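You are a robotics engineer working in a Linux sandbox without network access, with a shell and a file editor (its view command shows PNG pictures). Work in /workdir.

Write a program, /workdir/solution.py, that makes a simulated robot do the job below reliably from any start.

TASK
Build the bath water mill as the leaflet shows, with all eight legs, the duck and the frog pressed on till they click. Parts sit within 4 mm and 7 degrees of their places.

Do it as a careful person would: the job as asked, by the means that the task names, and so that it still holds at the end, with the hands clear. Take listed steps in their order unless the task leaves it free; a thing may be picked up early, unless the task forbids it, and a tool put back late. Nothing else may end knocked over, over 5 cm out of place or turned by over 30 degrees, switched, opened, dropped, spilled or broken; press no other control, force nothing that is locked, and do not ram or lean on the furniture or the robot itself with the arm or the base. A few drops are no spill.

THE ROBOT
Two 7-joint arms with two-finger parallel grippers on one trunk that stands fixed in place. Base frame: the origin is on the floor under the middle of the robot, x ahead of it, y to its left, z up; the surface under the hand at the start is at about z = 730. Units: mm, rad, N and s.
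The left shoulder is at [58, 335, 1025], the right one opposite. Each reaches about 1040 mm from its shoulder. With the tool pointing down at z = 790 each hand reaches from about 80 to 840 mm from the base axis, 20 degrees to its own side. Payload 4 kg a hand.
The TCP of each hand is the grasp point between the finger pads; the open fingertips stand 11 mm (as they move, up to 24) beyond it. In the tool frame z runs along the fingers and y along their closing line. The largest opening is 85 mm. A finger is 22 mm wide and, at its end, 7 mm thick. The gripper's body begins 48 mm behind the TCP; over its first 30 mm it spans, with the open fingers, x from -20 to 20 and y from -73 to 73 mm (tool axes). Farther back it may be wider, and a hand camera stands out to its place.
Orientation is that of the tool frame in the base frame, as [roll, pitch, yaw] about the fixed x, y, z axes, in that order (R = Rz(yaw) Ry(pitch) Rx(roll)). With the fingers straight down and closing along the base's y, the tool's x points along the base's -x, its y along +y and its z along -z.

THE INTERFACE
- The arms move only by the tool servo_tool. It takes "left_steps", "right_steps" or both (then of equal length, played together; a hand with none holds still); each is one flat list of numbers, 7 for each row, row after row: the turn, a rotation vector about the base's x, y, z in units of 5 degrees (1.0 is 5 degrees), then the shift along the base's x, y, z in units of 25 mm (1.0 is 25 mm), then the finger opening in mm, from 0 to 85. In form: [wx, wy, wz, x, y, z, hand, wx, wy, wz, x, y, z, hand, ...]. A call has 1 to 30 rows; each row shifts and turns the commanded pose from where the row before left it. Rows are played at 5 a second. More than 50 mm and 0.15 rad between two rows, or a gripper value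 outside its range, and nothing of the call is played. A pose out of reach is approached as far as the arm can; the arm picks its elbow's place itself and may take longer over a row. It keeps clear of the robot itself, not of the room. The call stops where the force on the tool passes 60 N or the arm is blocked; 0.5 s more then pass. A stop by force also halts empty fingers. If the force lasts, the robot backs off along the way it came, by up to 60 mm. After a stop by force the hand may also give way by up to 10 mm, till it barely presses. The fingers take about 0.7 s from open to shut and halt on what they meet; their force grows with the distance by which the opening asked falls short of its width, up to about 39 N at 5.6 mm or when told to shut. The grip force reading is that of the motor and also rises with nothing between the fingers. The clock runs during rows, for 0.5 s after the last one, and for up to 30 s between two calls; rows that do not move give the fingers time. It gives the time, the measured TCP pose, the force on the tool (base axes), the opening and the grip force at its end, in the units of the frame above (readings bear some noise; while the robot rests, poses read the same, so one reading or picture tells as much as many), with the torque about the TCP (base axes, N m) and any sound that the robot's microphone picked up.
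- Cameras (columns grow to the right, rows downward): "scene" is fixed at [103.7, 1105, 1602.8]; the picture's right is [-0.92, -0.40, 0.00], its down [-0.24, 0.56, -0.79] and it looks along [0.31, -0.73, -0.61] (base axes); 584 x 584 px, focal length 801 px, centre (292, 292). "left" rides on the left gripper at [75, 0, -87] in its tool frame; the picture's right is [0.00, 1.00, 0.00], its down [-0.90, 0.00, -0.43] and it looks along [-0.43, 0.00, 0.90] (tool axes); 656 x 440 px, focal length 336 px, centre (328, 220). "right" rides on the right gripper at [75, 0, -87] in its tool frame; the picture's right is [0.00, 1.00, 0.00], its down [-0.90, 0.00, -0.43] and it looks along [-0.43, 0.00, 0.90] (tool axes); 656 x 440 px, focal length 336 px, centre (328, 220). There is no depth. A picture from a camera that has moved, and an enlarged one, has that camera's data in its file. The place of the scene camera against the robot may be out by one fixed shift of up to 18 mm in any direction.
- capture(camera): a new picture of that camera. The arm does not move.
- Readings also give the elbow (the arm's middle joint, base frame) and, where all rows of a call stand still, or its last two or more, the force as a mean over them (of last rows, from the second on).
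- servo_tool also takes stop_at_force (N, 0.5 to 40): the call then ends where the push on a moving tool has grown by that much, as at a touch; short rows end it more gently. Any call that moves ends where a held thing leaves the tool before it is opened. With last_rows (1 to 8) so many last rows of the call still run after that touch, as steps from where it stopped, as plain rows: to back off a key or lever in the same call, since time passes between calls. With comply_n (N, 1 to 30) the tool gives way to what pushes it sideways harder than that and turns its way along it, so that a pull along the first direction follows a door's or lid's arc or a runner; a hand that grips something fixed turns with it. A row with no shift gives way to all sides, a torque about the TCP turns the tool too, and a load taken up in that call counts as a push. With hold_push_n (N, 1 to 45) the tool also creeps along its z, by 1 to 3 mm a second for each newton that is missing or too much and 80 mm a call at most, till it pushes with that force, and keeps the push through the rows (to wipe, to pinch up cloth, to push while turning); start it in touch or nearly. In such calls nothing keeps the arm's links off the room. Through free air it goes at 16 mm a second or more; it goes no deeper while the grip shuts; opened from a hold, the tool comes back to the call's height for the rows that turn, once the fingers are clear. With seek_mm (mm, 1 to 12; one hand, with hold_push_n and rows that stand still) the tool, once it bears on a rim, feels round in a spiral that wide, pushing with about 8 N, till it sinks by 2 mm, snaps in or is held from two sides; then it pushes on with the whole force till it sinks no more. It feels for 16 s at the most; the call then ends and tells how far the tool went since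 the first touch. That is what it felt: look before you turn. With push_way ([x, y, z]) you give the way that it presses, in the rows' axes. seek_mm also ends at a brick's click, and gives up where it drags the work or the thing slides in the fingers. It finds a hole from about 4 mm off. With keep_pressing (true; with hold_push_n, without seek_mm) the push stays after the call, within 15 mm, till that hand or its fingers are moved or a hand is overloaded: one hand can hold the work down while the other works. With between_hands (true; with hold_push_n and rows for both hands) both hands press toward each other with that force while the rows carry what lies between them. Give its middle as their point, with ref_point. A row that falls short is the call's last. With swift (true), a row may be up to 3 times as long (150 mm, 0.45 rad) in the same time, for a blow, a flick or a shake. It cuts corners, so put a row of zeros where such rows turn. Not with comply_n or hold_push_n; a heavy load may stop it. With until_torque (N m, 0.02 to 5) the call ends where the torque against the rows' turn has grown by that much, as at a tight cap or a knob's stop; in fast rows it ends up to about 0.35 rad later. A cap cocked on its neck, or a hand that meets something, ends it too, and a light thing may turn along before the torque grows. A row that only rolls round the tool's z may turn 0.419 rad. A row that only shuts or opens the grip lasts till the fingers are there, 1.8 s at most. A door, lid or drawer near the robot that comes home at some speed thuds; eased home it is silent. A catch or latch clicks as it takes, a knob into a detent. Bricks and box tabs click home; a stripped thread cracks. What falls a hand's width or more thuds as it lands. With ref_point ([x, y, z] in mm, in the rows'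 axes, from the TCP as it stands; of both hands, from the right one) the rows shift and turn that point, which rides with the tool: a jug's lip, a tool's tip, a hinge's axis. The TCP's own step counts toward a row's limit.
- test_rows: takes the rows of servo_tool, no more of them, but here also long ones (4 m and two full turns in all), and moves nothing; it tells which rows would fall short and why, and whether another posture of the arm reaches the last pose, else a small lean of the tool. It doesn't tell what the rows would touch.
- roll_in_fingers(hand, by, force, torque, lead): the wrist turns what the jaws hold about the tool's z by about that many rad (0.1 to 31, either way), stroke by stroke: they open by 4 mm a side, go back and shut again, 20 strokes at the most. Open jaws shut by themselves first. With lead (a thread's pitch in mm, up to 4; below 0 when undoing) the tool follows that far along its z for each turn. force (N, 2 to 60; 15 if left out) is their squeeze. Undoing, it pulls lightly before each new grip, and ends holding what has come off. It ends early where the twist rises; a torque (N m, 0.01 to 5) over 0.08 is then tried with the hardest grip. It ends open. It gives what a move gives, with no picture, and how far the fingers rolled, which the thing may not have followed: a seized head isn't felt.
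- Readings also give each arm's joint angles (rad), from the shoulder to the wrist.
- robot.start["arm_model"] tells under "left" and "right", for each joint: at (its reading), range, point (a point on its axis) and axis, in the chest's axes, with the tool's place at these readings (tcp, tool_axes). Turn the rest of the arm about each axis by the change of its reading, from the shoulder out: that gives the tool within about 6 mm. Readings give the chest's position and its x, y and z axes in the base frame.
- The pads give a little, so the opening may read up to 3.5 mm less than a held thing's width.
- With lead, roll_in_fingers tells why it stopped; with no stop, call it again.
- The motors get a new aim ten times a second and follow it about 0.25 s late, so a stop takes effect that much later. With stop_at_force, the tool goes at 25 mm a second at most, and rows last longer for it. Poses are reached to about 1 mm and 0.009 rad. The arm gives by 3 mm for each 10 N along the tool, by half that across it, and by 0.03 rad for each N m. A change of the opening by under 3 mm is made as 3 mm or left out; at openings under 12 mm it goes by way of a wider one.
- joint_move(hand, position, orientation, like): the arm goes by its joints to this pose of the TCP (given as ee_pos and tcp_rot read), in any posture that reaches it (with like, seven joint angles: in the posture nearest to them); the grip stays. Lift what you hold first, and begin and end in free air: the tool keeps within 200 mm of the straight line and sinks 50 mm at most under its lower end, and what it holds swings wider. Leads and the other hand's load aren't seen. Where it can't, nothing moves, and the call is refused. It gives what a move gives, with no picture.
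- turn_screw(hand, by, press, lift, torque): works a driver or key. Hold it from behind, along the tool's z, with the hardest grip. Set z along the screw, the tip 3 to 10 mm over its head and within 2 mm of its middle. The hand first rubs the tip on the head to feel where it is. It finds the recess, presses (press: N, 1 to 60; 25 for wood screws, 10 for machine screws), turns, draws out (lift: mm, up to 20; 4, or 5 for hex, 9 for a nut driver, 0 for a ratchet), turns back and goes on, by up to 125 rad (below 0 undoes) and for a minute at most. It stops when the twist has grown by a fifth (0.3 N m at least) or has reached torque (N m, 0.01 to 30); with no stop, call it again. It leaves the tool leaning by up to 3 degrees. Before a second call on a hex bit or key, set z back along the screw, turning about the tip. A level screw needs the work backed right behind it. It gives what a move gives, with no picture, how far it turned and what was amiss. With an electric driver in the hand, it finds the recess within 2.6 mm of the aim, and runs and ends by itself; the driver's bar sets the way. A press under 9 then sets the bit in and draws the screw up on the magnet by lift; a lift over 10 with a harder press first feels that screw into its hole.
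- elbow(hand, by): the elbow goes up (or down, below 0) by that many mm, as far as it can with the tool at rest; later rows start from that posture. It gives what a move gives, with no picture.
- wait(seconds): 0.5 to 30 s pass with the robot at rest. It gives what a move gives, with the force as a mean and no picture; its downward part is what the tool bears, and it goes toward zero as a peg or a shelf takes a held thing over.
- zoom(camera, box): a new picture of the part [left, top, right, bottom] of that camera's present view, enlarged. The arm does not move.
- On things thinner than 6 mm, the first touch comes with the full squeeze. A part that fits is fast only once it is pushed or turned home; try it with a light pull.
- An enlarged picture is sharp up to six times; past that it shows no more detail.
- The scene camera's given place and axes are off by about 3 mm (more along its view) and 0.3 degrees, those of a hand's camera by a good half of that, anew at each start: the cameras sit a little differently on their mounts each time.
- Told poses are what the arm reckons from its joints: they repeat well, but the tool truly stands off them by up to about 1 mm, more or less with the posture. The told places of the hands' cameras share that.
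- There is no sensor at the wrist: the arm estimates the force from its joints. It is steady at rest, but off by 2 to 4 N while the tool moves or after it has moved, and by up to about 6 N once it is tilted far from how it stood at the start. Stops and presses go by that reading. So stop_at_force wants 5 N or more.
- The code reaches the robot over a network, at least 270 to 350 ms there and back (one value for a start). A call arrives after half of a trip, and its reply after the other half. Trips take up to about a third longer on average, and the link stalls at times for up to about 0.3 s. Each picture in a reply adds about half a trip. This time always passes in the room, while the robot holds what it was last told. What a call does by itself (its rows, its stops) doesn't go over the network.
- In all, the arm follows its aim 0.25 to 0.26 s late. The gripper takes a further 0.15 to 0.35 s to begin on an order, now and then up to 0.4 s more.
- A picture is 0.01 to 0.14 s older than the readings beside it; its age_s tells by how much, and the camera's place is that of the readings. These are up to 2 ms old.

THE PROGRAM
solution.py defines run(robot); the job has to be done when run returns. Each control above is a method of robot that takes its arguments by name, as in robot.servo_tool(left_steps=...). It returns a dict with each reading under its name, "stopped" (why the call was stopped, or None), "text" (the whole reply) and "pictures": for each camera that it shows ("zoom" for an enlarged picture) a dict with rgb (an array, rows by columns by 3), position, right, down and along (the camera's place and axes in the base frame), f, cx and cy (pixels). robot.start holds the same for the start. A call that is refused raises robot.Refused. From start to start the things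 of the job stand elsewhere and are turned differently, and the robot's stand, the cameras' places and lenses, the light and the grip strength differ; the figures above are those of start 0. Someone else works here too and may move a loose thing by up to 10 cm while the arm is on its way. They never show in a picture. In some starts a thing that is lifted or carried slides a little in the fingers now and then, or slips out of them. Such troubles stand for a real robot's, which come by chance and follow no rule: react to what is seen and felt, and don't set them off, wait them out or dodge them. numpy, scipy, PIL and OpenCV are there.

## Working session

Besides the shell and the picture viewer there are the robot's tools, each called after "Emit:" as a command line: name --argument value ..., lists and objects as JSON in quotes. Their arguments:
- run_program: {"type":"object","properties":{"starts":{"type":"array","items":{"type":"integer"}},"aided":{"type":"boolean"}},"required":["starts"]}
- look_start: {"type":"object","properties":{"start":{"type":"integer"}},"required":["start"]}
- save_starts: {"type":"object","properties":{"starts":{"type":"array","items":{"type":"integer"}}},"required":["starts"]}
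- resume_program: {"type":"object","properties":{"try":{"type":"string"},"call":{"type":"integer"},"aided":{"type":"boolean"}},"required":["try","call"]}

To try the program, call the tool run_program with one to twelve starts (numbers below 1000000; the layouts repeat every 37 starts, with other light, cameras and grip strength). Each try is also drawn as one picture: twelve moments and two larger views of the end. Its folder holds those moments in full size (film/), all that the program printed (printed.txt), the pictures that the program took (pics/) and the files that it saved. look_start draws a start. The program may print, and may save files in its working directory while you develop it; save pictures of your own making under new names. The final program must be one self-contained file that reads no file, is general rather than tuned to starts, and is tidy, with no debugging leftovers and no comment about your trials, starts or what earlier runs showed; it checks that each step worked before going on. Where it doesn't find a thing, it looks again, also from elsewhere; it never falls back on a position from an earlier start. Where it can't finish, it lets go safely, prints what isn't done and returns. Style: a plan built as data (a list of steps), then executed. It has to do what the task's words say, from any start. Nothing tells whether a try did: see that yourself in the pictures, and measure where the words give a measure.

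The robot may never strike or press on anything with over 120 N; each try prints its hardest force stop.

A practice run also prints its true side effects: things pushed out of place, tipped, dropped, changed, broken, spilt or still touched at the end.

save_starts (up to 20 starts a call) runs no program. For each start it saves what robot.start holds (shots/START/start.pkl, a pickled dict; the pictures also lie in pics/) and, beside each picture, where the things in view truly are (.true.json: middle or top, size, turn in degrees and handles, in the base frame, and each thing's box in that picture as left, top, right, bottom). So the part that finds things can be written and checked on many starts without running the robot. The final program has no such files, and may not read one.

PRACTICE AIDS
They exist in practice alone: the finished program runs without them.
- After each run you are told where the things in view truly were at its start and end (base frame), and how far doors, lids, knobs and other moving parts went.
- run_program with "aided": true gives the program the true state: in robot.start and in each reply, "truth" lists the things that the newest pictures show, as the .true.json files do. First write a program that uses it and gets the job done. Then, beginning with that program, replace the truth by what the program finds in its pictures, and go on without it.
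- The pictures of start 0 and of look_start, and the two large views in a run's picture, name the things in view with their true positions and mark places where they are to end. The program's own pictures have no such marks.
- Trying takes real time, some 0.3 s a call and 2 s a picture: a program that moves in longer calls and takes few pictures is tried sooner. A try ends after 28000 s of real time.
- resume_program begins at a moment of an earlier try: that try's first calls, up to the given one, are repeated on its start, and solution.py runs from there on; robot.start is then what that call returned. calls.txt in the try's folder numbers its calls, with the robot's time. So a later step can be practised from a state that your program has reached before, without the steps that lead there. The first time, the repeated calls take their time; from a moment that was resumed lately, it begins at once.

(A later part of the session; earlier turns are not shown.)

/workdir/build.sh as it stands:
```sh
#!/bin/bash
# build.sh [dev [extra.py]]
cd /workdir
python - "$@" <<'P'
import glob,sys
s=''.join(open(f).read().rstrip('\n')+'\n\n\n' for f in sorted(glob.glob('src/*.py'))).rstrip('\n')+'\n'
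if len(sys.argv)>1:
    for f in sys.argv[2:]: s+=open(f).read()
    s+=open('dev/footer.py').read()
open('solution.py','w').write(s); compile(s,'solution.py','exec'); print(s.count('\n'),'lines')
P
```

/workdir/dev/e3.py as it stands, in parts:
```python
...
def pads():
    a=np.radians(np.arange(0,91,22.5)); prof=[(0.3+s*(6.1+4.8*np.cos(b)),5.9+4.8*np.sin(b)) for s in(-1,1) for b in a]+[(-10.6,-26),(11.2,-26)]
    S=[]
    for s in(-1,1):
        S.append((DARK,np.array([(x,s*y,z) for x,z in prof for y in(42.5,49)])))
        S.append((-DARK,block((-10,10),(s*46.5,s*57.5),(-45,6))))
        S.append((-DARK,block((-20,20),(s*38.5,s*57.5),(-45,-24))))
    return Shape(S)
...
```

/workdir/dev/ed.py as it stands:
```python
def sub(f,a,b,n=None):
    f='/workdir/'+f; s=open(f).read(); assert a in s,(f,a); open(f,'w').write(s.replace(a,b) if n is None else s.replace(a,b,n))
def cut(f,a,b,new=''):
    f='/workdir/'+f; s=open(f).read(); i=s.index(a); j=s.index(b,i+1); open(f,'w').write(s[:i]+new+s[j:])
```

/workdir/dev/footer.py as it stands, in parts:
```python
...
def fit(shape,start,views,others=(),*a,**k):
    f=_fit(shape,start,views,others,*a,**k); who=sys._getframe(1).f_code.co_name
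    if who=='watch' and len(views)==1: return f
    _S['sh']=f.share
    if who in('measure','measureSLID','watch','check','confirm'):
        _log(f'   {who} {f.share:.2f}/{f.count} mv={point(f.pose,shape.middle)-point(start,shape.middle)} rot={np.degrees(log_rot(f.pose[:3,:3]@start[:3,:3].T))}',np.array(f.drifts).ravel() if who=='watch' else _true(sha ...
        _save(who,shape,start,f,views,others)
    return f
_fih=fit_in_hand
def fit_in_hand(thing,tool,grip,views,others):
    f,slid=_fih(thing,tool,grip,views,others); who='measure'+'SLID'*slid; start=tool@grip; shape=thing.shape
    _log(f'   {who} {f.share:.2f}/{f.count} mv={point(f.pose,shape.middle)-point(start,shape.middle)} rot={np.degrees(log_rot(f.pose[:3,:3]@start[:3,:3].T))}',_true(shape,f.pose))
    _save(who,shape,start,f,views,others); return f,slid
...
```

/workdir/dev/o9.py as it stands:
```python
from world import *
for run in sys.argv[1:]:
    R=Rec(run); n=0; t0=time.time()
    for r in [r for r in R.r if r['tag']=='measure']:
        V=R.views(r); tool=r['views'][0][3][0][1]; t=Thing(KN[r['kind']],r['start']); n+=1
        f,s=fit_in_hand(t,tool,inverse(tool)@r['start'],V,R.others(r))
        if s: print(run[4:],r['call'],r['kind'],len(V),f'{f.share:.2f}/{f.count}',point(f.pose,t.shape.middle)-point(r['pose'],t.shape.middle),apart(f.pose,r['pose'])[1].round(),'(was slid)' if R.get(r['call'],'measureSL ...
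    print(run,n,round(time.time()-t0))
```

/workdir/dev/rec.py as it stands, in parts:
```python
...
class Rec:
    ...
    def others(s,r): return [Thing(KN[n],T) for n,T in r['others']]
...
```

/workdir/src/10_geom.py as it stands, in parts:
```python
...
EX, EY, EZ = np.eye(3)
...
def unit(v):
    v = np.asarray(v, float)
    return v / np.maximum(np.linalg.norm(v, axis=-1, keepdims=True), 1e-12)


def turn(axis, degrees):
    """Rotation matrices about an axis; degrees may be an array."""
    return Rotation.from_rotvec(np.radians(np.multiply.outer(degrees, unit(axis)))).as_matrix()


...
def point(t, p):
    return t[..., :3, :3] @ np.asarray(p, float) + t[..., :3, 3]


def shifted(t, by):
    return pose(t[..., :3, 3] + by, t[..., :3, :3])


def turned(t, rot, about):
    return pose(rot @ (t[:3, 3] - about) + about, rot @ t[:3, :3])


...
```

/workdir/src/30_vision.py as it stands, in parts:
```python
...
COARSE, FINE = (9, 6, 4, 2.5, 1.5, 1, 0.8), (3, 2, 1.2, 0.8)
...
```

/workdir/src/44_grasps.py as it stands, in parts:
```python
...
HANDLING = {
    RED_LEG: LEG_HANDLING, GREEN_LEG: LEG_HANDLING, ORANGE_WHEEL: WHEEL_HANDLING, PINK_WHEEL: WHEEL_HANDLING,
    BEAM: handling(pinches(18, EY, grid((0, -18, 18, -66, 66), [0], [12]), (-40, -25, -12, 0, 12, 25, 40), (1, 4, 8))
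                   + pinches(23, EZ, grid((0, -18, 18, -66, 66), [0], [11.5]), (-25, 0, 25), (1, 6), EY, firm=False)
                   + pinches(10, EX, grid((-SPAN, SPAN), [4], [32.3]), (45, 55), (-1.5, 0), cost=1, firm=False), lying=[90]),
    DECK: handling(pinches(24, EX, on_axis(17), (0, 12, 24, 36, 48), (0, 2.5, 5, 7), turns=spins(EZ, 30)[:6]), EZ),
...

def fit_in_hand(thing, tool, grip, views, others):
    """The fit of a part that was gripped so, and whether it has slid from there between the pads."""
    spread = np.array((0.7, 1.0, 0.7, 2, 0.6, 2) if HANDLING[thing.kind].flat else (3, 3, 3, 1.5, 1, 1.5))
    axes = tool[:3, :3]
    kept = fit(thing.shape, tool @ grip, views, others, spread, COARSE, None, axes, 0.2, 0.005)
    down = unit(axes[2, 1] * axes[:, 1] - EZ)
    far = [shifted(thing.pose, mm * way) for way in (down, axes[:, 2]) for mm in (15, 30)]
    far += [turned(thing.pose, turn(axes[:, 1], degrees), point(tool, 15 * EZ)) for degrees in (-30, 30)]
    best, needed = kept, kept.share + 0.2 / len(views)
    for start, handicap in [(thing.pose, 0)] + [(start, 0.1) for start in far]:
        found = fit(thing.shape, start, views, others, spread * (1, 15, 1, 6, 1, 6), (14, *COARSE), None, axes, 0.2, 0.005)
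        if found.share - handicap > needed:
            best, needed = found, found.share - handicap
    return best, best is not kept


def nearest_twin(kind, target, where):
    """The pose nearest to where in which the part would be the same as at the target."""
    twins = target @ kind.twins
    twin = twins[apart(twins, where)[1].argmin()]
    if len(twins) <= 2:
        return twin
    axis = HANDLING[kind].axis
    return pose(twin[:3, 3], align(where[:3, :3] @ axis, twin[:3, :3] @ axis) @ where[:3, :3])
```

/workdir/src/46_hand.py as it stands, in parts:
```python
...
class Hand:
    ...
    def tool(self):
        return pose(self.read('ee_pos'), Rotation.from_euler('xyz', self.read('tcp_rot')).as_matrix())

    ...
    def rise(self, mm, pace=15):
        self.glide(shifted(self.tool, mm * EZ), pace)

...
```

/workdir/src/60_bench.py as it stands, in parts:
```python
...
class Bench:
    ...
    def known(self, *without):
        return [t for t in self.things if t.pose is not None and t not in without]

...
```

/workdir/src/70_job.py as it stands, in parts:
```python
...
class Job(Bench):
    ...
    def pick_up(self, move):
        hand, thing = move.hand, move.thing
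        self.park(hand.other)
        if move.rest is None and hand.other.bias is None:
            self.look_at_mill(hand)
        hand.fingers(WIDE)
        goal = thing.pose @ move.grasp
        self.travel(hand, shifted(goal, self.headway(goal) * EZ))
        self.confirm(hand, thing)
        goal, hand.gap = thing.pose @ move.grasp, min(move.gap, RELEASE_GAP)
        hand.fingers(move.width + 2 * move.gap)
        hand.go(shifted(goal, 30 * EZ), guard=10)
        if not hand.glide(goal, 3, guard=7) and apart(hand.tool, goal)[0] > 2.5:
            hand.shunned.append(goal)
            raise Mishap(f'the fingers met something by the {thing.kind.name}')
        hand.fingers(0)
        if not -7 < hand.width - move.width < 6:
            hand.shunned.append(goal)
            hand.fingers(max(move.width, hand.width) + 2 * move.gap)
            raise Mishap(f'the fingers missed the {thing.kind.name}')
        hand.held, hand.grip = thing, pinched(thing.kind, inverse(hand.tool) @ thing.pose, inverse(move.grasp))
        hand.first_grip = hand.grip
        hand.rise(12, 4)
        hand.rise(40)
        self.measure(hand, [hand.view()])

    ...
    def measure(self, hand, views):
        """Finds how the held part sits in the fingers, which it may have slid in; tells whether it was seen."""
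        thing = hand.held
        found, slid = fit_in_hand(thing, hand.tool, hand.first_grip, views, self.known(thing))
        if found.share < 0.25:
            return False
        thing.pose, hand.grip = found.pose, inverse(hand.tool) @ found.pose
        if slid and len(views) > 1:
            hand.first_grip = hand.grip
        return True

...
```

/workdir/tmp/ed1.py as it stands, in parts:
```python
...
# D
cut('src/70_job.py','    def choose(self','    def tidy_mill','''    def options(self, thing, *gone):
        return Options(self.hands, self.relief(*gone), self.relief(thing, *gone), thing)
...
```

```bash
cd /workdir; cat dev/ed.py; cat src/20_shapes.py src/35_search.py src/40_chain.py src/42_relief.py
```

```text
def sub(f,a,b,n=None):
    f='/workdir/'+f; s=open(f).read(); assert a in s,(f,a); open(f,'w').write(s.replace(a,b) if n is None else s.replace(a,b,n))
def cut(f,a,b,new=''):
    f='/workdir/'+f; s=open(f).read(); i=s.index(a); j=s.index(b,i+1); open(f,'w').write(s[:i]+new+s[j:])
# ---------------------------------------------------------------- shapes

OTHER, WOOD, TAN, RED, PINK, ORANGE, YELLOW, GREEN, TEAL, BLUE, WHITE, DARK, RUST = range(13)
Solid = namedtuple('Solid', 'colour corners planes')


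def lathe(profile, at=(0, 0, 0), stretch=(1, 1, 1), sides=32):
    """Corners of a convex solid of revolution about z, from (radius, height) pairs."""
    a = np.arange(sides) * 2 * np.pi / sides
    rings = [np.stack([r * np.cos(a), r * np.sin(a), np.full(sides, z)], 1) for r, z in profile]
    return np.concatenate(rings) * stretch + at


def rod(r, z0, z1, x=0, y=0, sides=32):
    return lathe([(r, z0), (r, z1)], (x, y, 0), sides=sides)


def ball(radii, at):
    a = np.radians(np.arange(-81, 82, 18))
    return lathe(zip(np.cos(a), np.sin(a)), at, radii, 16)


def stud(z, x=0, y=0):
    return lathe([(5, -1), (5, 9.4), (3.2, 11.5)], (x, y, z), sides=16)


def solid(colour, corners):
    return Solid(colour, corners, np.unique(ConvexHull(corners).equations.round(5), axis=0))


def beyond(planes, points):
    """How far points lie outside a convex solid (below 0: inside)."""
    return (points @ planes[:, :3].T + planes[:, 3]).max(-1)


def moved(part, t):
    normals = part.planes[:, :3] @ t[:3, :3].T
    return Solid(part.colour, apply(t, part.corners), np.c_[normals, part.planes[:, 3] - normals @ t[:3, 3]])


def skin(part, spacing):
    """Points all over a convex solid's surface."""
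    low, high = part.corners.min(0), part.corners.max(0)
    points = grid(*(np.linspace(a, b, int((b - a) / spacing) + 2) for a, b in zip(low, high)))
    points = points[np.abs(beyond(part.planes, points) - 0.15 * spacing) < 0.6 * spacing]
    for _ in range(3):
        gaps = points @ part.planes[:, :3].T + part.planes[:, 3]
        points = points - part.planes[gaps.argmax(1), :3] * gaps.max(1)[:, None]
    return points


class Shape:
    """Convex solids and round holes. A solid of colour -c hides things like one of c but has no outline."""

    def __init__(self, solids, holes=()):
        self.solids = [s if isinstance(s, Solid) else solid(*s) for s in solids]
        self.holes = list(holes)
        self.corners = np.concatenate([s.corners for s in self.solids])
        self.colour = self.solids[0].colour
        self.middle = (self.corners.min(0) + self.corners.max(0)) / 2
        self.reach = np.linalg.norm(self.corners - self.middle, axis=1).max()

    def beyond(self, points, where=np.eye(4)):
        return np.min([beyond(moved(s, where).planes, points) for s in self.solids], 0)

    def skin(self):
        return np.concatenate([skin(s, 6) for s in self.solids])


def joined(members):
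    """One shape from (shape, pose) pairs."""
    return Shape([moved(s, t) for shape, t in members for s in shape.solids],
                 [(c, apply(t, top), apply(t, bottom)) for shape, t in members for c, top, bottom in shape.holes])


BASE_TOP, LEG_LENGTH, BEAM_HEIGHT, DECK_THICKNESS, PEDESTAL, HOPPER_STEM, AXLE_SEAT = 16.5, 49.8, 23.2, 6.8, 24.5, 15, 16
SPAN, BEAM_GAP, NOTCH, HOPPER_HOLE, CENTRE_LINE = 95, 36, 42.5, 58, 20
CORNERS = [(x, y) for x in (-SPAN, SPAN) for y in (-BEAM_GAP, BEAM_GAP)]
FROG_STUD, LETTERING = (-50, -52), grid(np.arange(0, 81, 2), np.arange(-60, -49, 2), [BASE_TOP])


def base_shape():
    slab = np.concatenate([ball((5.6,) * 3, at) for at in grid((-114.4, 114.4), (-69.4, 69.4), (7.6, 10.8))])
    studs = [stud(BASE_TOP, x, y + CENTRE_LINE) for x, y in CORNERS] + [stud(BASE_TOP, *FROG_STUD)]
    return Shape([(TEAL, c) for c in [slab] + studs])


def leg_shape(colour):
    return Shape([(colour, rod(10.5, 0, LEG_LENGTH)), (colour, stud(LEG_LENGTH))])


def beam_shape():
    solids = [grid((-SPAN, SPAN), (-9, 9), (0, 12)), grid((6 - NOTCH, NOTCH - 6), (-9, 9), (0, 23))]
    for side in (-1, 1):
        solids += [grid((side * (NOTCH + 6), side * SPAN), (-9, 9), (0, 23)),
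                   rod(11, 0, BEAM_HEIGHT, side * SPAN), stud(BEAM_HEIGHT, side * SPAN)]
    return Shape([(YELLOW, c) for c in solids])


def wheel_shape(colour):
    solids = [(colour, rod(36, 15.4, 18)), (colour, rod(36, -18, -15.4)), (-colour, rod(35.2, -17, 17)),
              (colour, lathe([(6.5, -25.3), (8, -23.8), (8, 23.8), (6.5, 25.3)], sides=16)),
              (colour, lathe([(3.3, -50), (4, -49.3), (4, 49.3), (3.3, 50)], sides=16))]
    return Shape([(c, corners @ turn(EX, 90)) for c, corners in solids])


def deck_shape():
    holes = [(6, x, y) for x, y in CORNERS] + [(8.75, x, 0) for x in (-HOPPER_HOLE, HOPPER_HOLE)]
    return Shape([(WHITE, grid((-110, 110), (-49, 49), (0, DECK_THICKNESS))), (WHITE, rod(12, 1, PEDESTAL)),
                  (WHITE, stud(PEDESTAL))],
                 [(WHITE, *(lathe([(r, z)], (x, y, 0)) for z in (DECK_THICKNESS, 0))) for r, x, y in holes])


def hopper_shape():
    return Shape([(BLUE, lathe([(11.5, HOPPER_STEM), (27, 40), (27, 52)], sides=40)),
                  (BLUE, lathe([(6, 0), (7.5, 1.8), (7.5, HOPPER_STEM + 1)], sides=20))])


def frog_shape():
    solids = [(GREEN, lathe([(14.3, 12.35), (17.07, 18.5), (16.07, 27.55), (9.05, 35)])), (GREEN, rod(15.8, 0, 11.8))]
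    for y in (-7.03, 7.03):
        white = lathe([(3.6, 0), (3.1, 1.2), (2, 2.2)], sides=16)[:, (2, 0, 1)] + (10.05, y, 35.2)
        solids += [(GREEN, ball((5.36,) * 3, (6.05, y, 35.06))), (WHITE, white)]
    return Shape(solids)


def duck_shape():
    body = lathe([(10.6, 11.65), (15.8, 17.6), (16.25, 24.6), (8.1, 34.1)], stretch=(1.31, 1, 1), sides=16)
    return Shape([(YELLOW, body), (YELLOW, rod(14, 0, 11.2)), (YELLOW, ball((10.23,) * 3, (10.5, 0, 40.2))),
                  (YELLOW, ball((6.05, 5.2, 5.2), (-20.6, 0, 30.3))), (ORANGE, ball((6, 5, 2.8), (21, 0, 38.5)))])


def leg_board_shape():
    pegs = [rod(4.6, 7, 14, x, y, 12) for x in (-84, -28, 28, 84) for y in (-99, -44)]
    return Shape([(TAN, grid((-123, 123), (-128, 128), (0, 8)))] + [(-TAN, c) for c in pegs])


def wheel_board_shape():
    rests = [rod(13, 7, 26, x, -120, 16) for x in (-92, -2)]
    rests += [grid((x - 3, x + 3), (-15, 45), (7, 16)) for x in (-110, -64, 0, 44)]
    return Shape([(TAN, grid((-134.5, 134.5), (-160, 160), (0, 8)))] + [(-TAN, c) for c in rests])


def leaflet_shape():
    sheet = [(x + d, y, z) for x, z in ((0, 1), (163, 261)) for y in (-196, 196) for d in (0, 3)]
    behind = [(x, side * y, z) for x, y, z in ((4, 195, 1), (167, 195, 261), (400, 380, 0)) for side in (-1, 1)]
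    return Shape([(WHITE, np.array(sheet, float)), (-DARK, np.array(behind, float))])


def tip(opening):
    """How far the fingertips stand beyond the TCP."""
    return np.sqrt(57.15 ** 2 - (opening / 2 - 5) ** 2) - 32.1


def pad_corners(y, z):
    arc = np.radians(np.arange(0, 91, 22.5))
    profile = [(6.1 + 4.8 * np.cos(a), 4.8 * np.sin(a) - 4.8) for a in arc] + [(10.9, -37.5)]
    return np.array([(side * x, b, z + c) for side in (-1, 1) for x, c in profile for b in y])


@functools.lru_cache(None)
def gripper(width, gap=0):
    """The hand in the tool frame as (solid, coarseness), with each finger gap mm off a thing of that width."""
    y, z = width / 2 + gap, tip(width)
    link = [(y + 4, z - 37.5), (y + 31, z - 39), (y + 31, z - 50), (68, -72), (68, -88), (10, -88), (10, -60)]
    finger = [(pad_corners((y, y + 7), z), 1), (grid((-7.5, 7.5), (y + 7, y + 13.5), (z - 39, z - 6.5)), 1),
              (np.array([(x, b, c) for x in (-19.5, 19.5) for b, c in link]), 2)]
    body = [(np.r_[grid((-20, 20), (-20, 20), [-48]), grid((-20, 20), (-42, 42), [-75])], 2),
            (lathe([(22, -78), (37.5, -90), (42, -140)], sides=12), 3), (grid((-54, -30), (-16, 16), (-127, -83)), 3),
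            (np.r_[grid((69, 93), (-13, 13), (-111, -85)), grid((45, 80), (-13, 13), [-135])], 3),
            (grid((30, 80), (-45, 45), (-165, -135)), 4), (lathe([(48, -135), (55, -250), (68, -340)], sides=12), 6)]
    return [(solid(DARK, c * (1, side, 1)), k) for c, k in finger for side in (-1, 1)] + [(solid(DARK, c), k) for c, k in body]


# ---------------------------------------------------------------- finding things

RANDOM = np.random.default_rng(0)


def spread_out(points, count):
    """An evenly spread choice of points."""
    chosen, gap = [], np.full(len(points), np.inf)
    for _ in range(count):
        chosen.append(points[gap.argmax()])
        gap = np.minimum(gap, np.linalg.norm(points - chosen[-1], axis=1))
    return np.array(chosen)


@functools.lru_cache(None)
def probes(kind):
    """Points inside a thing and points round it; for what lies flat, just above the table."""
    low, high = kind.shape.corners.min(0) - 12, kind.shape.corners.max(0) + 12
    if not kind.tumbled:
        low[2], high[2], high[0] = 6, 6, min(high[0], 150)
    points = RANDOM.uniform(low, high, (12000, 3))
    gap = kind.shape.beyond(points)
    return spread_out(points[gap < np.median(gap[gap < 0]) / 2], 50), spread_out(points[(gap > 5) & (gap < 10)], 50)


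class Votes:
    """What colours a set of views sees at each point of a lattice over the table."""
    STEP, LOW, SPREAD = 4.0, np.array([170.0, -620.0, TABLE - 2]), (860, 1360)

    def __init__(self, views, height):
        self.size = (np.array([*self.SPREAD, height]) / self.STEP).astype(int)
        self.points = (grid(*map(np.arange, self.size)) * self.STEP + self.LOW).astype('f4')
        self.views = [copy.copy(v) for v in views]
        self.labels = np.stack([v.at(self.points) for v in views])
        self.open = np.ones(self.size, bool)
        self.open[[0, -1]] = self.open[:, [0, -1]] = self.open[:, :, [0, -1]] = False

    def share(self, *colours):
        """The share of the views that see one of these colours, among those that see the point at all."""
        some = np.flatnonzero(np.any([(self.labels == c).any(0) for c in colours], 0) & self.open.ravel())
        labels = np.stack([v.at(self.points[some]) for v in self.views])
        share = np.zeros(self.size, 'f4')
        share.flat[some] = np.isin(labels, colours).sum(0) / np.maximum(np.sum(labels != DARK, 0), 2)
        return share

    def table(self):
        """The part of the table top that is in view, as a prism."""
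        labels = self.labels[:, 1::self.size[2]]
        wood = np.isin(labels, (WOOD, TAN, *PAINTS)).sum(0) > 0.7 * np.sum(labels != DARK, 0)
        wood = ndimage.binary_opening(wood.reshape(self.size[:2]), iterations=3)
        patches = ndimage.label(wood)[0]
        cells = np.argwhere(patches == np.bincount(patches[wood], minlength=1).argmax())
        corners = cells[ConvexHull(cells).vertices] * self.STEP + self.LOW[:2]
        return solid(WOOD, np.array([(*c, z) for c in corners for z in (0, 3000)]))

    def keep_over(self, table):
        self.open &= (beyond(table.planes, self.points[::self.size[2]]) < 15).reshape(*self.size[:2], 1)

    def strike_out(self, thing):
        """Takes a known thing's room and pixels out of the vote."""
        corners = apply(thing.pose, thing.shape.corners)
        low, high = (np.clip((c - self.LOW) / self.STEP, 0, self.size).astype(int)
                     for c in (corners.min(0), corners.max(0) + 2 * self.STEP))
        box = tuple(map(slice, low, high))
        self.open[box] &= thing.shape.beyond(self.points.reshape(*self.size, 3)[box], thing.pose) > 1
        for view in self.views if thing.shape.colour != TAN else ():
            mask = np.zeros(view.label.shape, 'u1')
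            for s in silhouettes(thing.shape.solids, thing.pose, view):
                cv2.fillConvexPoly(mask, np.clip(view.pixels(s.corners) + 1.5, -2e4, 2e4).astype('i4'), 1)
            mask = (cv2.dilate(mask, np.ones((7, 7), 'u1')) > 0) & (view.label == thing.shape.colour)
            view.label = np.where(mask, np.uint8(DARK), view.label)

    def guesses(self, kind, count):
        """Poses at which a kind's shape is filled with its colour and not surrounded by it, best first."""
        inner, outer = probes(kind)
        support = self.share(kind.shape.colour) ** 2
        if not kind.tumbled:
            support = ndimage.uniform_filter(self.share(kind.shape.colour) - self.share(WOOD), (3, 3, 1))
        support = support.ravel()
        strong = np.flatnonzero(support > 0.3)
        if len(strong) < 10:
            return []
        spots, weights = np.r_[inner, outer].astype('f4'), np.repeat([1 / len(inner), -0.5 / len(outer)], 50)
        strides = np.array([self.size[1] * self.size[2], self.size[2], 1])

        def score(poses):
            cells = apply((pose(0.5 - self.LOW / self.STEP, np.eye(3) / self.STEP) @ poses).astype('f4'), spots)
            return support[np.clip(cells.astype('i4'), 0, self.size - 1) @ strides] @ weights

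        n = 12000
        rot = turn(EZ, RANDOM.uniform(*kind.headings, n))
        tumbled = RANDOM.random(n) < kind.tumbled
        rot[tumbled] = Rotation.random(n, RANDOM).as_matrix()[tumbled]
        at = self.points[RANDOM.choice(strong, n)] - (rot @ inner[RANDOM.integers(50, size=n), :, None])[..., 0]
        loose = np.array([1, 1, 1, 1, 1, 1] if kind.tumbled else [0, 0, 1, 1, 1, 0])
        at[:, 2] = at[:, 2] if kind.tumbled else TABLE
        poses = pose(at, rot)
        poses = poses[np.argsort(-score(poses))[:50]]
        for size in np.geomspace(np.clip(kind.shape.reach / 8, 5, 16), 1.2, 12):
            steps = RANDOM.normal(size=(len(poses), 24, 6)) * loose * size * np.repeat([1.2 / kind.shape.reach, 1], 3)
            steps[:, 0] = 0
            rot = exp_rot(steps[..., :3].reshape(-1, 3)).reshape(-1, 24, 3, 3) @ poses[:, None, :3, :3]
            tries = pose(point(poses, kind.shape.middle)[:, None] + steps[..., 3:] - rot @ kind.shape.middle, rot)
            scores = score(tries)
            poses = tries[np.arange(len(tries)), scores.argmax(1)]
        chosen = []
        for where in poses[np.argsort(-scores.max(1))]:
            if len(chosen) < count and not any(kind.alike(where, other, 8, 30) for other in chosen):
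                chosen.append(where)
        return chosen


def seeing(views, kind, where):
    """The views that show some of a thing."""
    spots = apply(where, probes(kind)[0])
    return [v for v in views if np.mean(v.at(spots) != DARK) > 0.15]


def settled(kind, where):
    """The nearest pose in which a kind with flat sides would rest on one."""
    if not kind.boxy:
        return where
    up = max(np.r_[where[:3, :3].T, -where[:3, :3].T], key=lambda way: way[2])
    return turned(where, align(up, EZ), point(where, kind.shape.middle))


def oddness(kind, where, others):
    """A penalty for poses that are sunk into the table or into other things, upside down or on an edge."""
    shape, middle = kind.shape, point(where, kind.shape.middle)
    corners, core = apply(where, shape.corners), apply(where, probes(kind)[0])
    near = [t for t in others if kind.tumbled and t.shape.colour != TAN
            and np.linalg.norm(t.middle - middle) < shape.reach + t.shape.reach]
    sunk = max([TABLE - corners[:, 2].min()] + [-t.shape.beyond(corners, t.pose).min() for t in near if shape.reach < 40])
    shared = max((np.mean(t.shape.beyond(core, t.pose) < 0) for t in near), default=0)
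    askew = apart(where, settled(kind, where))[1]
    return 0.04 * max(sunk - 2.5, 0) + max(shared - 0.2, 0) + 0.06 * (where[2, 2] < -0.8) + 0.004 * np.clip(askew - 4, 0, 20)


def refine(kind, where, views, others, reaches=COARSE, spread=FREE):
    """The best outline fit near a pose, also trying the poses that look much the same."""
    views = seeing(views, kind, where)

    def tried(start, level=False):
        limits = np.minimum(spread, LEVEL if level else FREE) if kind.tumbled else FLAT
        found = fit(kind.shape, start, views, others, limits, reaches)
        return found._replace(share=found.share - oddness(kind, found.pose, others))

    def worth(found):
        return found.share * (found.count + 1) ** 0.3

    best = tried(where)
    for _ in range(3 if len(kind.lookalikes) else 0):
        if best.share < 0.25 or (best.share > 0.88 and len(kind.twins) > 1):
            break
        rival = max((tried(settled(kind, best.pose) @ t, kind.boxy) for t in kind.lookalikes), key=worth)
        if worth(rival) < 1.02 * worth(best):
            break
        best = rival
    return best


def search(kind, votes, views, others):
    """The best fit of a kind of thing anywhere in the views, or None."""
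    best = Fit(None, kind.sure / 2, 0)
    for _ in range(3):
        for where in votes.guesses(kind, 6):
            found = refine(kind, where, views, others)
            if found.count > 30 and found.share > best.share:
                best = found
            if best.share > kind.sure:
                return best
        if best.share > 0.75 * kind.sure:
            break
    return best if best.count else None


def front_forward(where, views):
    """Turns the base's pose round if its lettering is on the other side."""
    ways = [where, where @ pose(rot=turn(EZ, 180))]
    return max(ways, key=lambda t: sum(np.sum(v.at(apply(t, LETTERING)) == WHITE) for v in views))


# ---------------------------------------------------------------- arm kinematics

SWIVELS = np.radians(np.arange(-105, 106, 15))


def zyz(rot):
    """Euler angles about z, y, z with the middle one positive."""
    return np.stack([np.arctan2(rot[..., 1, 2], rot[..., 0, 2]), np.arccos(np.clip(rot[..., 2, 2], -1, 1)),
                     np.arctan2(rot[..., 2, 1], -rot[..., 2, 0])], -1)


def line(start, end):
    """The postures on the way from one to another."""
    return np.linspace(start, end, int(np.abs(end - start).max() / 0.05) + 2)


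class Chain:
    """One arm as a ball-jointed shoulder, an elbow and a ball-jointed wrist."""

    def __init__(self, model, chest):
        self.at, self.limits = np.array(model['at']), np.array(model['range'])
        self.points, self.axes = apply(chest, model['point']), unit(model['axis']) @ chest[:3, :3].T
        self.tool = chest @ pose(model['tcp'], np.array(model['tool_axes']).T)
        links = self.links(np.zeros(7))
        self.signs = np.array([np.sign((links[i, :3, :3] @ self.axes[i])[2 - i % 2]) for i in range(7)])
        self.tool_at_zero = (links[6] @ self.tool)[:3, :3]
        self.shoulder = self.points[1]
        self.upper = np.linalg.norm(self.points[3] - self.points[1])
        self.fore = np.linalg.norm(self.points[5] - self.points[3])
        self.hand = np.linalg.norm(self.tool[:3, 3] - self.points[5])

    def links(self, q):
        """How each link has moved from the start, for joint angles q."""
        out, total = [], np.eye(4)
        for i in range(7):
            rot = exp_rot(np.multiply.outer(q[..., i] - self.at[i], self.axes[i]))
            total = total @ pose(self.points[i] - rot @ self.points[i], rot)
            out.append(total)
        return np.stack(out, -3)

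    def forward(self, q):
        """Tool pose, elbow and wrist for joint angles q."""
        links = self.links(q)
        return (links[..., 6, :, :] @ self.tool, point(links[..., 3, :, :], self.points[3]),
                point(links[..., 5, :, :], self.points[5]))

    def postures(self, tools):
        """For n tool poses, a posture for each swivel: joint angles, room to limits and stretched joints, elbows."""
        wrist = tools[:, :3, 3] - self.hand * tools[:, :3, 2] - self.shoulder
        span = np.linalg.norm(wrist, axis=1)[:, None, None]
        ahead = unit(wrist)[:, None]
        up = unit(EZ - ahead * ahead[..., 2:])
        out = up * np.cos(SWIVELS)[:, None] + np.cross(ahead, up) * np.sin(SWIVELS)[:, None]
        lean = np.clip((self.upper ** 2 + span ** 2 - self.fore ** 2) / (2 * self.upper * span), -1, 1)
        upper = ahead * lean + out * np.sqrt(1 - lean ** 2)
        fore, hinge = unit(wrist[:, None] - self.upper * upper), np.cross(out, ahead)
        frames = [np.stack([np.cross(hinge, z), hinge, z], -1) for z in (upper, fore)]
        rest = np.swapaxes(frames[1], -1, -2) @ (tools[:, None, :3, :3] @ self.tool_at_zero.T)
        q = np.concatenate([zyz(frames[0]), np.radians(angle(upper, fore))[..., None], zyz(rest)], -1)
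        q = (q * self.signs + np.pi) % (2 * np.pi) - np.pi
        room = np.minimum(q - self.limits[:, 0], self.limits[:, 1] - q)
        room[..., 1::2] = np.minimum(room[..., 1::2], np.abs(q[..., 1::2]) - (0.05, 0.25, 0.25))
        return q, room.min(-1), self.shoulder + self.upper * upper

    def bones(self, tools, elbows):
        """Points along the arm, from the middle of the upper arm to the TCP."""
        tcp = tools[..., :3, 3]
        joints = np.stack([(self.shoulder + elbows) / 2, elbows, tcp - self.hand * tools[..., :3, 2], tcp], -2)
        return np.stack([np.interp(np.arange(10) / 3, range(4), row) for row in np.eye(4)], 1) @ joints


# ---------------------------------------------------------------- keeping clear

ROOMY = 4.5
Skin = namedtuple('Skin', 'points coarseness')


@functools.lru_cache(None)
def hand_skin(width, gap=0):
    pieces = [(skin(part, 4 * k), k) for part, k in gripper(width, gap)]
    return Skin(np.concatenate([p for p, _ in pieces]), np.concatenate([np.full(len(p), k) for p, k in pieces]))


@functools.lru_cache(None)
def jaws_skin(width, gap):
    """The room that the pads sweep as they shut."""
    points = skin(solid(DARK, pad_corners((-width / 2 - gap, width / 2 + gap), tip(width))), 4)
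    return Skin(points, np.ones(len(points)))


class Relief:
    """The height of all that stands on the table, a cell to the mm, grown sideways by each of some margins."""
    LOW, SIZE = np.array([0, -850]), np.array([1300, 1700])
    MARGINS = np.array([0, 1, 2, 3, 4, 6, 9, 13, 19, 27], 'f4')

    def __init__(self, things):
        top = np.full(self.SIZE, TABLE, 'f4')
        for thing in things:
            for box, heights in self.patches(thing.shape, thing.pose.tobytes()):
                np.maximum(top[box], heights, out=top[box])
        self.layers = np.empty((len(self.MARGINS), top.size), 'f4')
        for margin in range(int(self.MARGINS[-1]) + 1):
            self.layers[self.MARGINS == margin] = top.ravel()
            top = cv2.dilate(top, cv2.getStructuringElement((cv2.MORPH_RECT, cv2.MORPH_CROSS)[margin % 2], (3, 3)))

    @classmethod
    @functools.lru_cache(60)
    def patches(cls, shape, where):
        found = []
        for part in shape.solids:
            part = moved(part, np.frombuffer(where).reshape(4, 4))
            cells = part.corners[:, :2] - cls.LOW
            low, high = np.clip([cells.min(0), cells.max(0) + 2], 0, cls.SIZE).astype(int)
            x, y = np.ogrid[low[0]:high[0], low[1]:high[1]]
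            footprint, heights = np.zeros(high - low, 'u1'), np.full(high - low, part.corners[:, 2].max(), 'f4')
            if footprint.size:
                cv2.fillConvexPoly(footprint, cv2.convexHull((16 * (cells - low)[:, ::-1]).astype('i4')), 1, shift=4)
                for a, b, c, d in part.planes[part.planes[:, 2] > 0.15]:
                    np.minimum(heights, -(a * (x + cls.LOW[0]) + d) / c - b * (y + cls.LOW[1]) / c, out=heights)
                found.append((tuple(map(slice, low, high)), heights * footprint))
        return found

    def cells(self, points):
        x, y = (np.clip(points[..., i] + (0.5 - self.LOW[i]), 0, self.SIZE[i] - 1).astype('i4') for i in (0, 1))
        return x * int(self.SIZE[1]) + y

    def height(self, points):
        return self.layers[0][self.cells(points)]

    def clearance(self, poses, body):
        """How far a body keeps off everything at each pose, in mm for each unit of its coarseness, up to ROOMY."""
        out = np.full(len(poses), ROOMY)
        points, wanted = body.points.astype('f4'), (ROOMY * body.coarseness).astype('f4')
        for first in range(0, len(poses), 200):
            at = apply(poses[first:first + 200].astype('f4'), points)
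            cells = self.cells(at)
            i, k = np.nonzero(2 * (at[..., 2] - self.layers[-1][cells]) < wanted)
            room = np.minimum(self.MARGINS[:, None], 2 * (at[i, k, 2] - self.layers[:, cells[i, k]])).max(0)
            np.minimum.at(out, first + i, room / body.coarseness[k])
        return out
```

```bash
cd /workdir; cp -r src old/src_ctx6; cd dev; python - <<'P'
from ed import *
cut('src/44_grasps.py','def fit_in_hand','def nearest_twin','''def fit_in_hand(thing, tool, grip, views, others, regripped):
    """The fit of a part that was gripped so, and whether it has slid from there between the pads.

    One view alone is easily mistaken about a long slide, so it takes a poor fit or regripped (the fingers have
    changed their opening since) to look for one.
    """
    axes = tool[:3, :3]
    spread = np.array((0.7, 1.0, 0.7, 2, 0.6, 2) if HANDLING[thing.kind].flat else (3, 3, 3, 1.5, 1, 1.5))
    kept = fit(thing.shape, tool @ grip, views, others, spread, COARSE, None, axes, 0.2, 0.005)

    def slid_from(start):
        wide = spread * (1, 15, 1, 6, 1, 6)
        return fit(thing.shape, start, views, others, wide, (14, *COARSE), None, axes, 0.2, 0.005)

    best = slid_from(thing.pose)
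    if regripped or kept.share < 0.3 or len(views) > 1:
        down = unit(axes[2, 1] * axes[:, 1] - EZ)
        starts = [shifted(thing.pose, mm * way) for way in (down, axes[:, 2]) for mm in (15, 30)]
        starts += [turned(thing.pose, turn(axes[:, 1], degrees), point(tool, 15 * EZ)) for degrees in (-30, 30)]
        far = max(map(slid_from, starts), key=lambda found: found.share * (found.count > 60))
        if far.count > 60 and far.share > max(0.55, best.share + 0.1, kept.share + 0.3):
            best = far
    slid = best.share > kept.share + 0.2 / len(views)
    return best if slid else kept, slid


''')
sub('src/70_job.py','''        found, slid = fit_in_hand(thing, hand.tool, hand.first_grip, views, self.known(thing))
''','''        regripped = abs(hand.width - hand.first_width) > 2
        found, slid = fit_in_hand(thing, hand.tool, hand.first_grip, views, self.known(thing), regripped)
''')
sub('src/70_job.py',"        hand.first_grip = hand.grip\n        hand.rise(12, 4)","        hand.first_grip, hand.first_width = hand.grip, hand.width\n        hand.rise(12, 4)")
sub('dev/footer.py',"def fit_in_hand(thing,tool,grip,views,others):\n    f,slid=_fih(thing,tool,grip,views,others)","def fit_in_hand(thing,tool,grip,views,others,rg):\n    f,slid=_fih(thing,tool,grip,views,others,rg)")
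sub('dev/o9.py',"R.others(r))","R.others(r),'start20' in run and r['call']<100)")
P
cd ..; ./build.sh; awk 'length>120{print FILENAME":"FNR": "length}' src/*; cat dev/lib.py | head -20
```

```text
1942 lines
src/10_geom.py:92: 121
src/20_shapes.py:77: 121
src/20_shapes.py:173: 127
src/30_vision.py:195: 121
src/35_search.py:133: 122
src/35_search.py:136: 125
src/44_grasps.py:31: 135
src/44_grasps.py:46: 125
src/44_grasps.py:51: 131
src/44_grasps.py:53: 121
src/46_hand.py:23: 125
src/46_hand.py:62: 124
src/46_hand.py:91: 127
src/46_hand.py:173: 127
src/50_planner.py:89: 124
src/50_planner.py:128: 122
src/60_bench.py:45: 121
src/60_bench.py:96: 128
src/60_bench.py:113: 127
src/60_bench.py:118: 125
src/60_bench.py:184: 125
src/60_bench.py:236: 123
src/70_job.py:4: 121
src/70_job.py:99: 125
src/70_job.py:126: 121
src/70_job.py:276: 131
src/70_job.py:299: 128
import sys,time; sys.path.insert(0,'/workdir/dev')
from util import *
for f in sorted(glob.glob('/workdir/src/*.py')): exec(compile(open(f).read(),f,'exec'))
np.set_printoptions(suppress=True,precision=2,linewidth=180)
PAL=np.array([(90,90,90),(90,60,40),(190,160,110),(255,0,0),(255,130,220),(255,130,0),(255,255,0),(0,220,0),(0,200,200),(0,0,255),(255,255,255),(0,0,0),(60,0,90)],'u1')
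def mkview(p,gain,mount,w=85):
    tool=camera_of(p)@inverse(MOUNT); v=View(p,tool@mount,gain); return v
def survey_views(s):
    d=sorted(glob.glob(f'/workdir/runs/0[12][3569]_start{s}/rec.pkl'))[-1][:-7]; out=[]
    for h in('left','right'):
        fs=sorted(glob.glob(d+f'pics/0[0-9][0-9]_{h}.png'))[:10]; p0=load(fs[0]); g,m=wood_gain([load(f) for f in fs[1:]]),camera_mount(p0)
        out+=[mkview(load(f),g,m) for f in fs[1:]]
    return out,[]
def draw(v,items,lab=False,others=()):
    im=(PAL[v.label[1:-1,1:-1]] if lab else np.clip(v.rgb,0,255).astype('u1')).copy()
    for sh,T in items:
        l,n,c=outline(sh,T,v,v.covers(others))
        for u in v.pixels(l): cv2.circle(im,(int(u[0]*16),int(u[1]*16)),12,(255,0,255),-1,cv2.LINE_AA,4)
    return im
def tile(ims,cols,out='/workdir/tmp/a.png',w=None):
```

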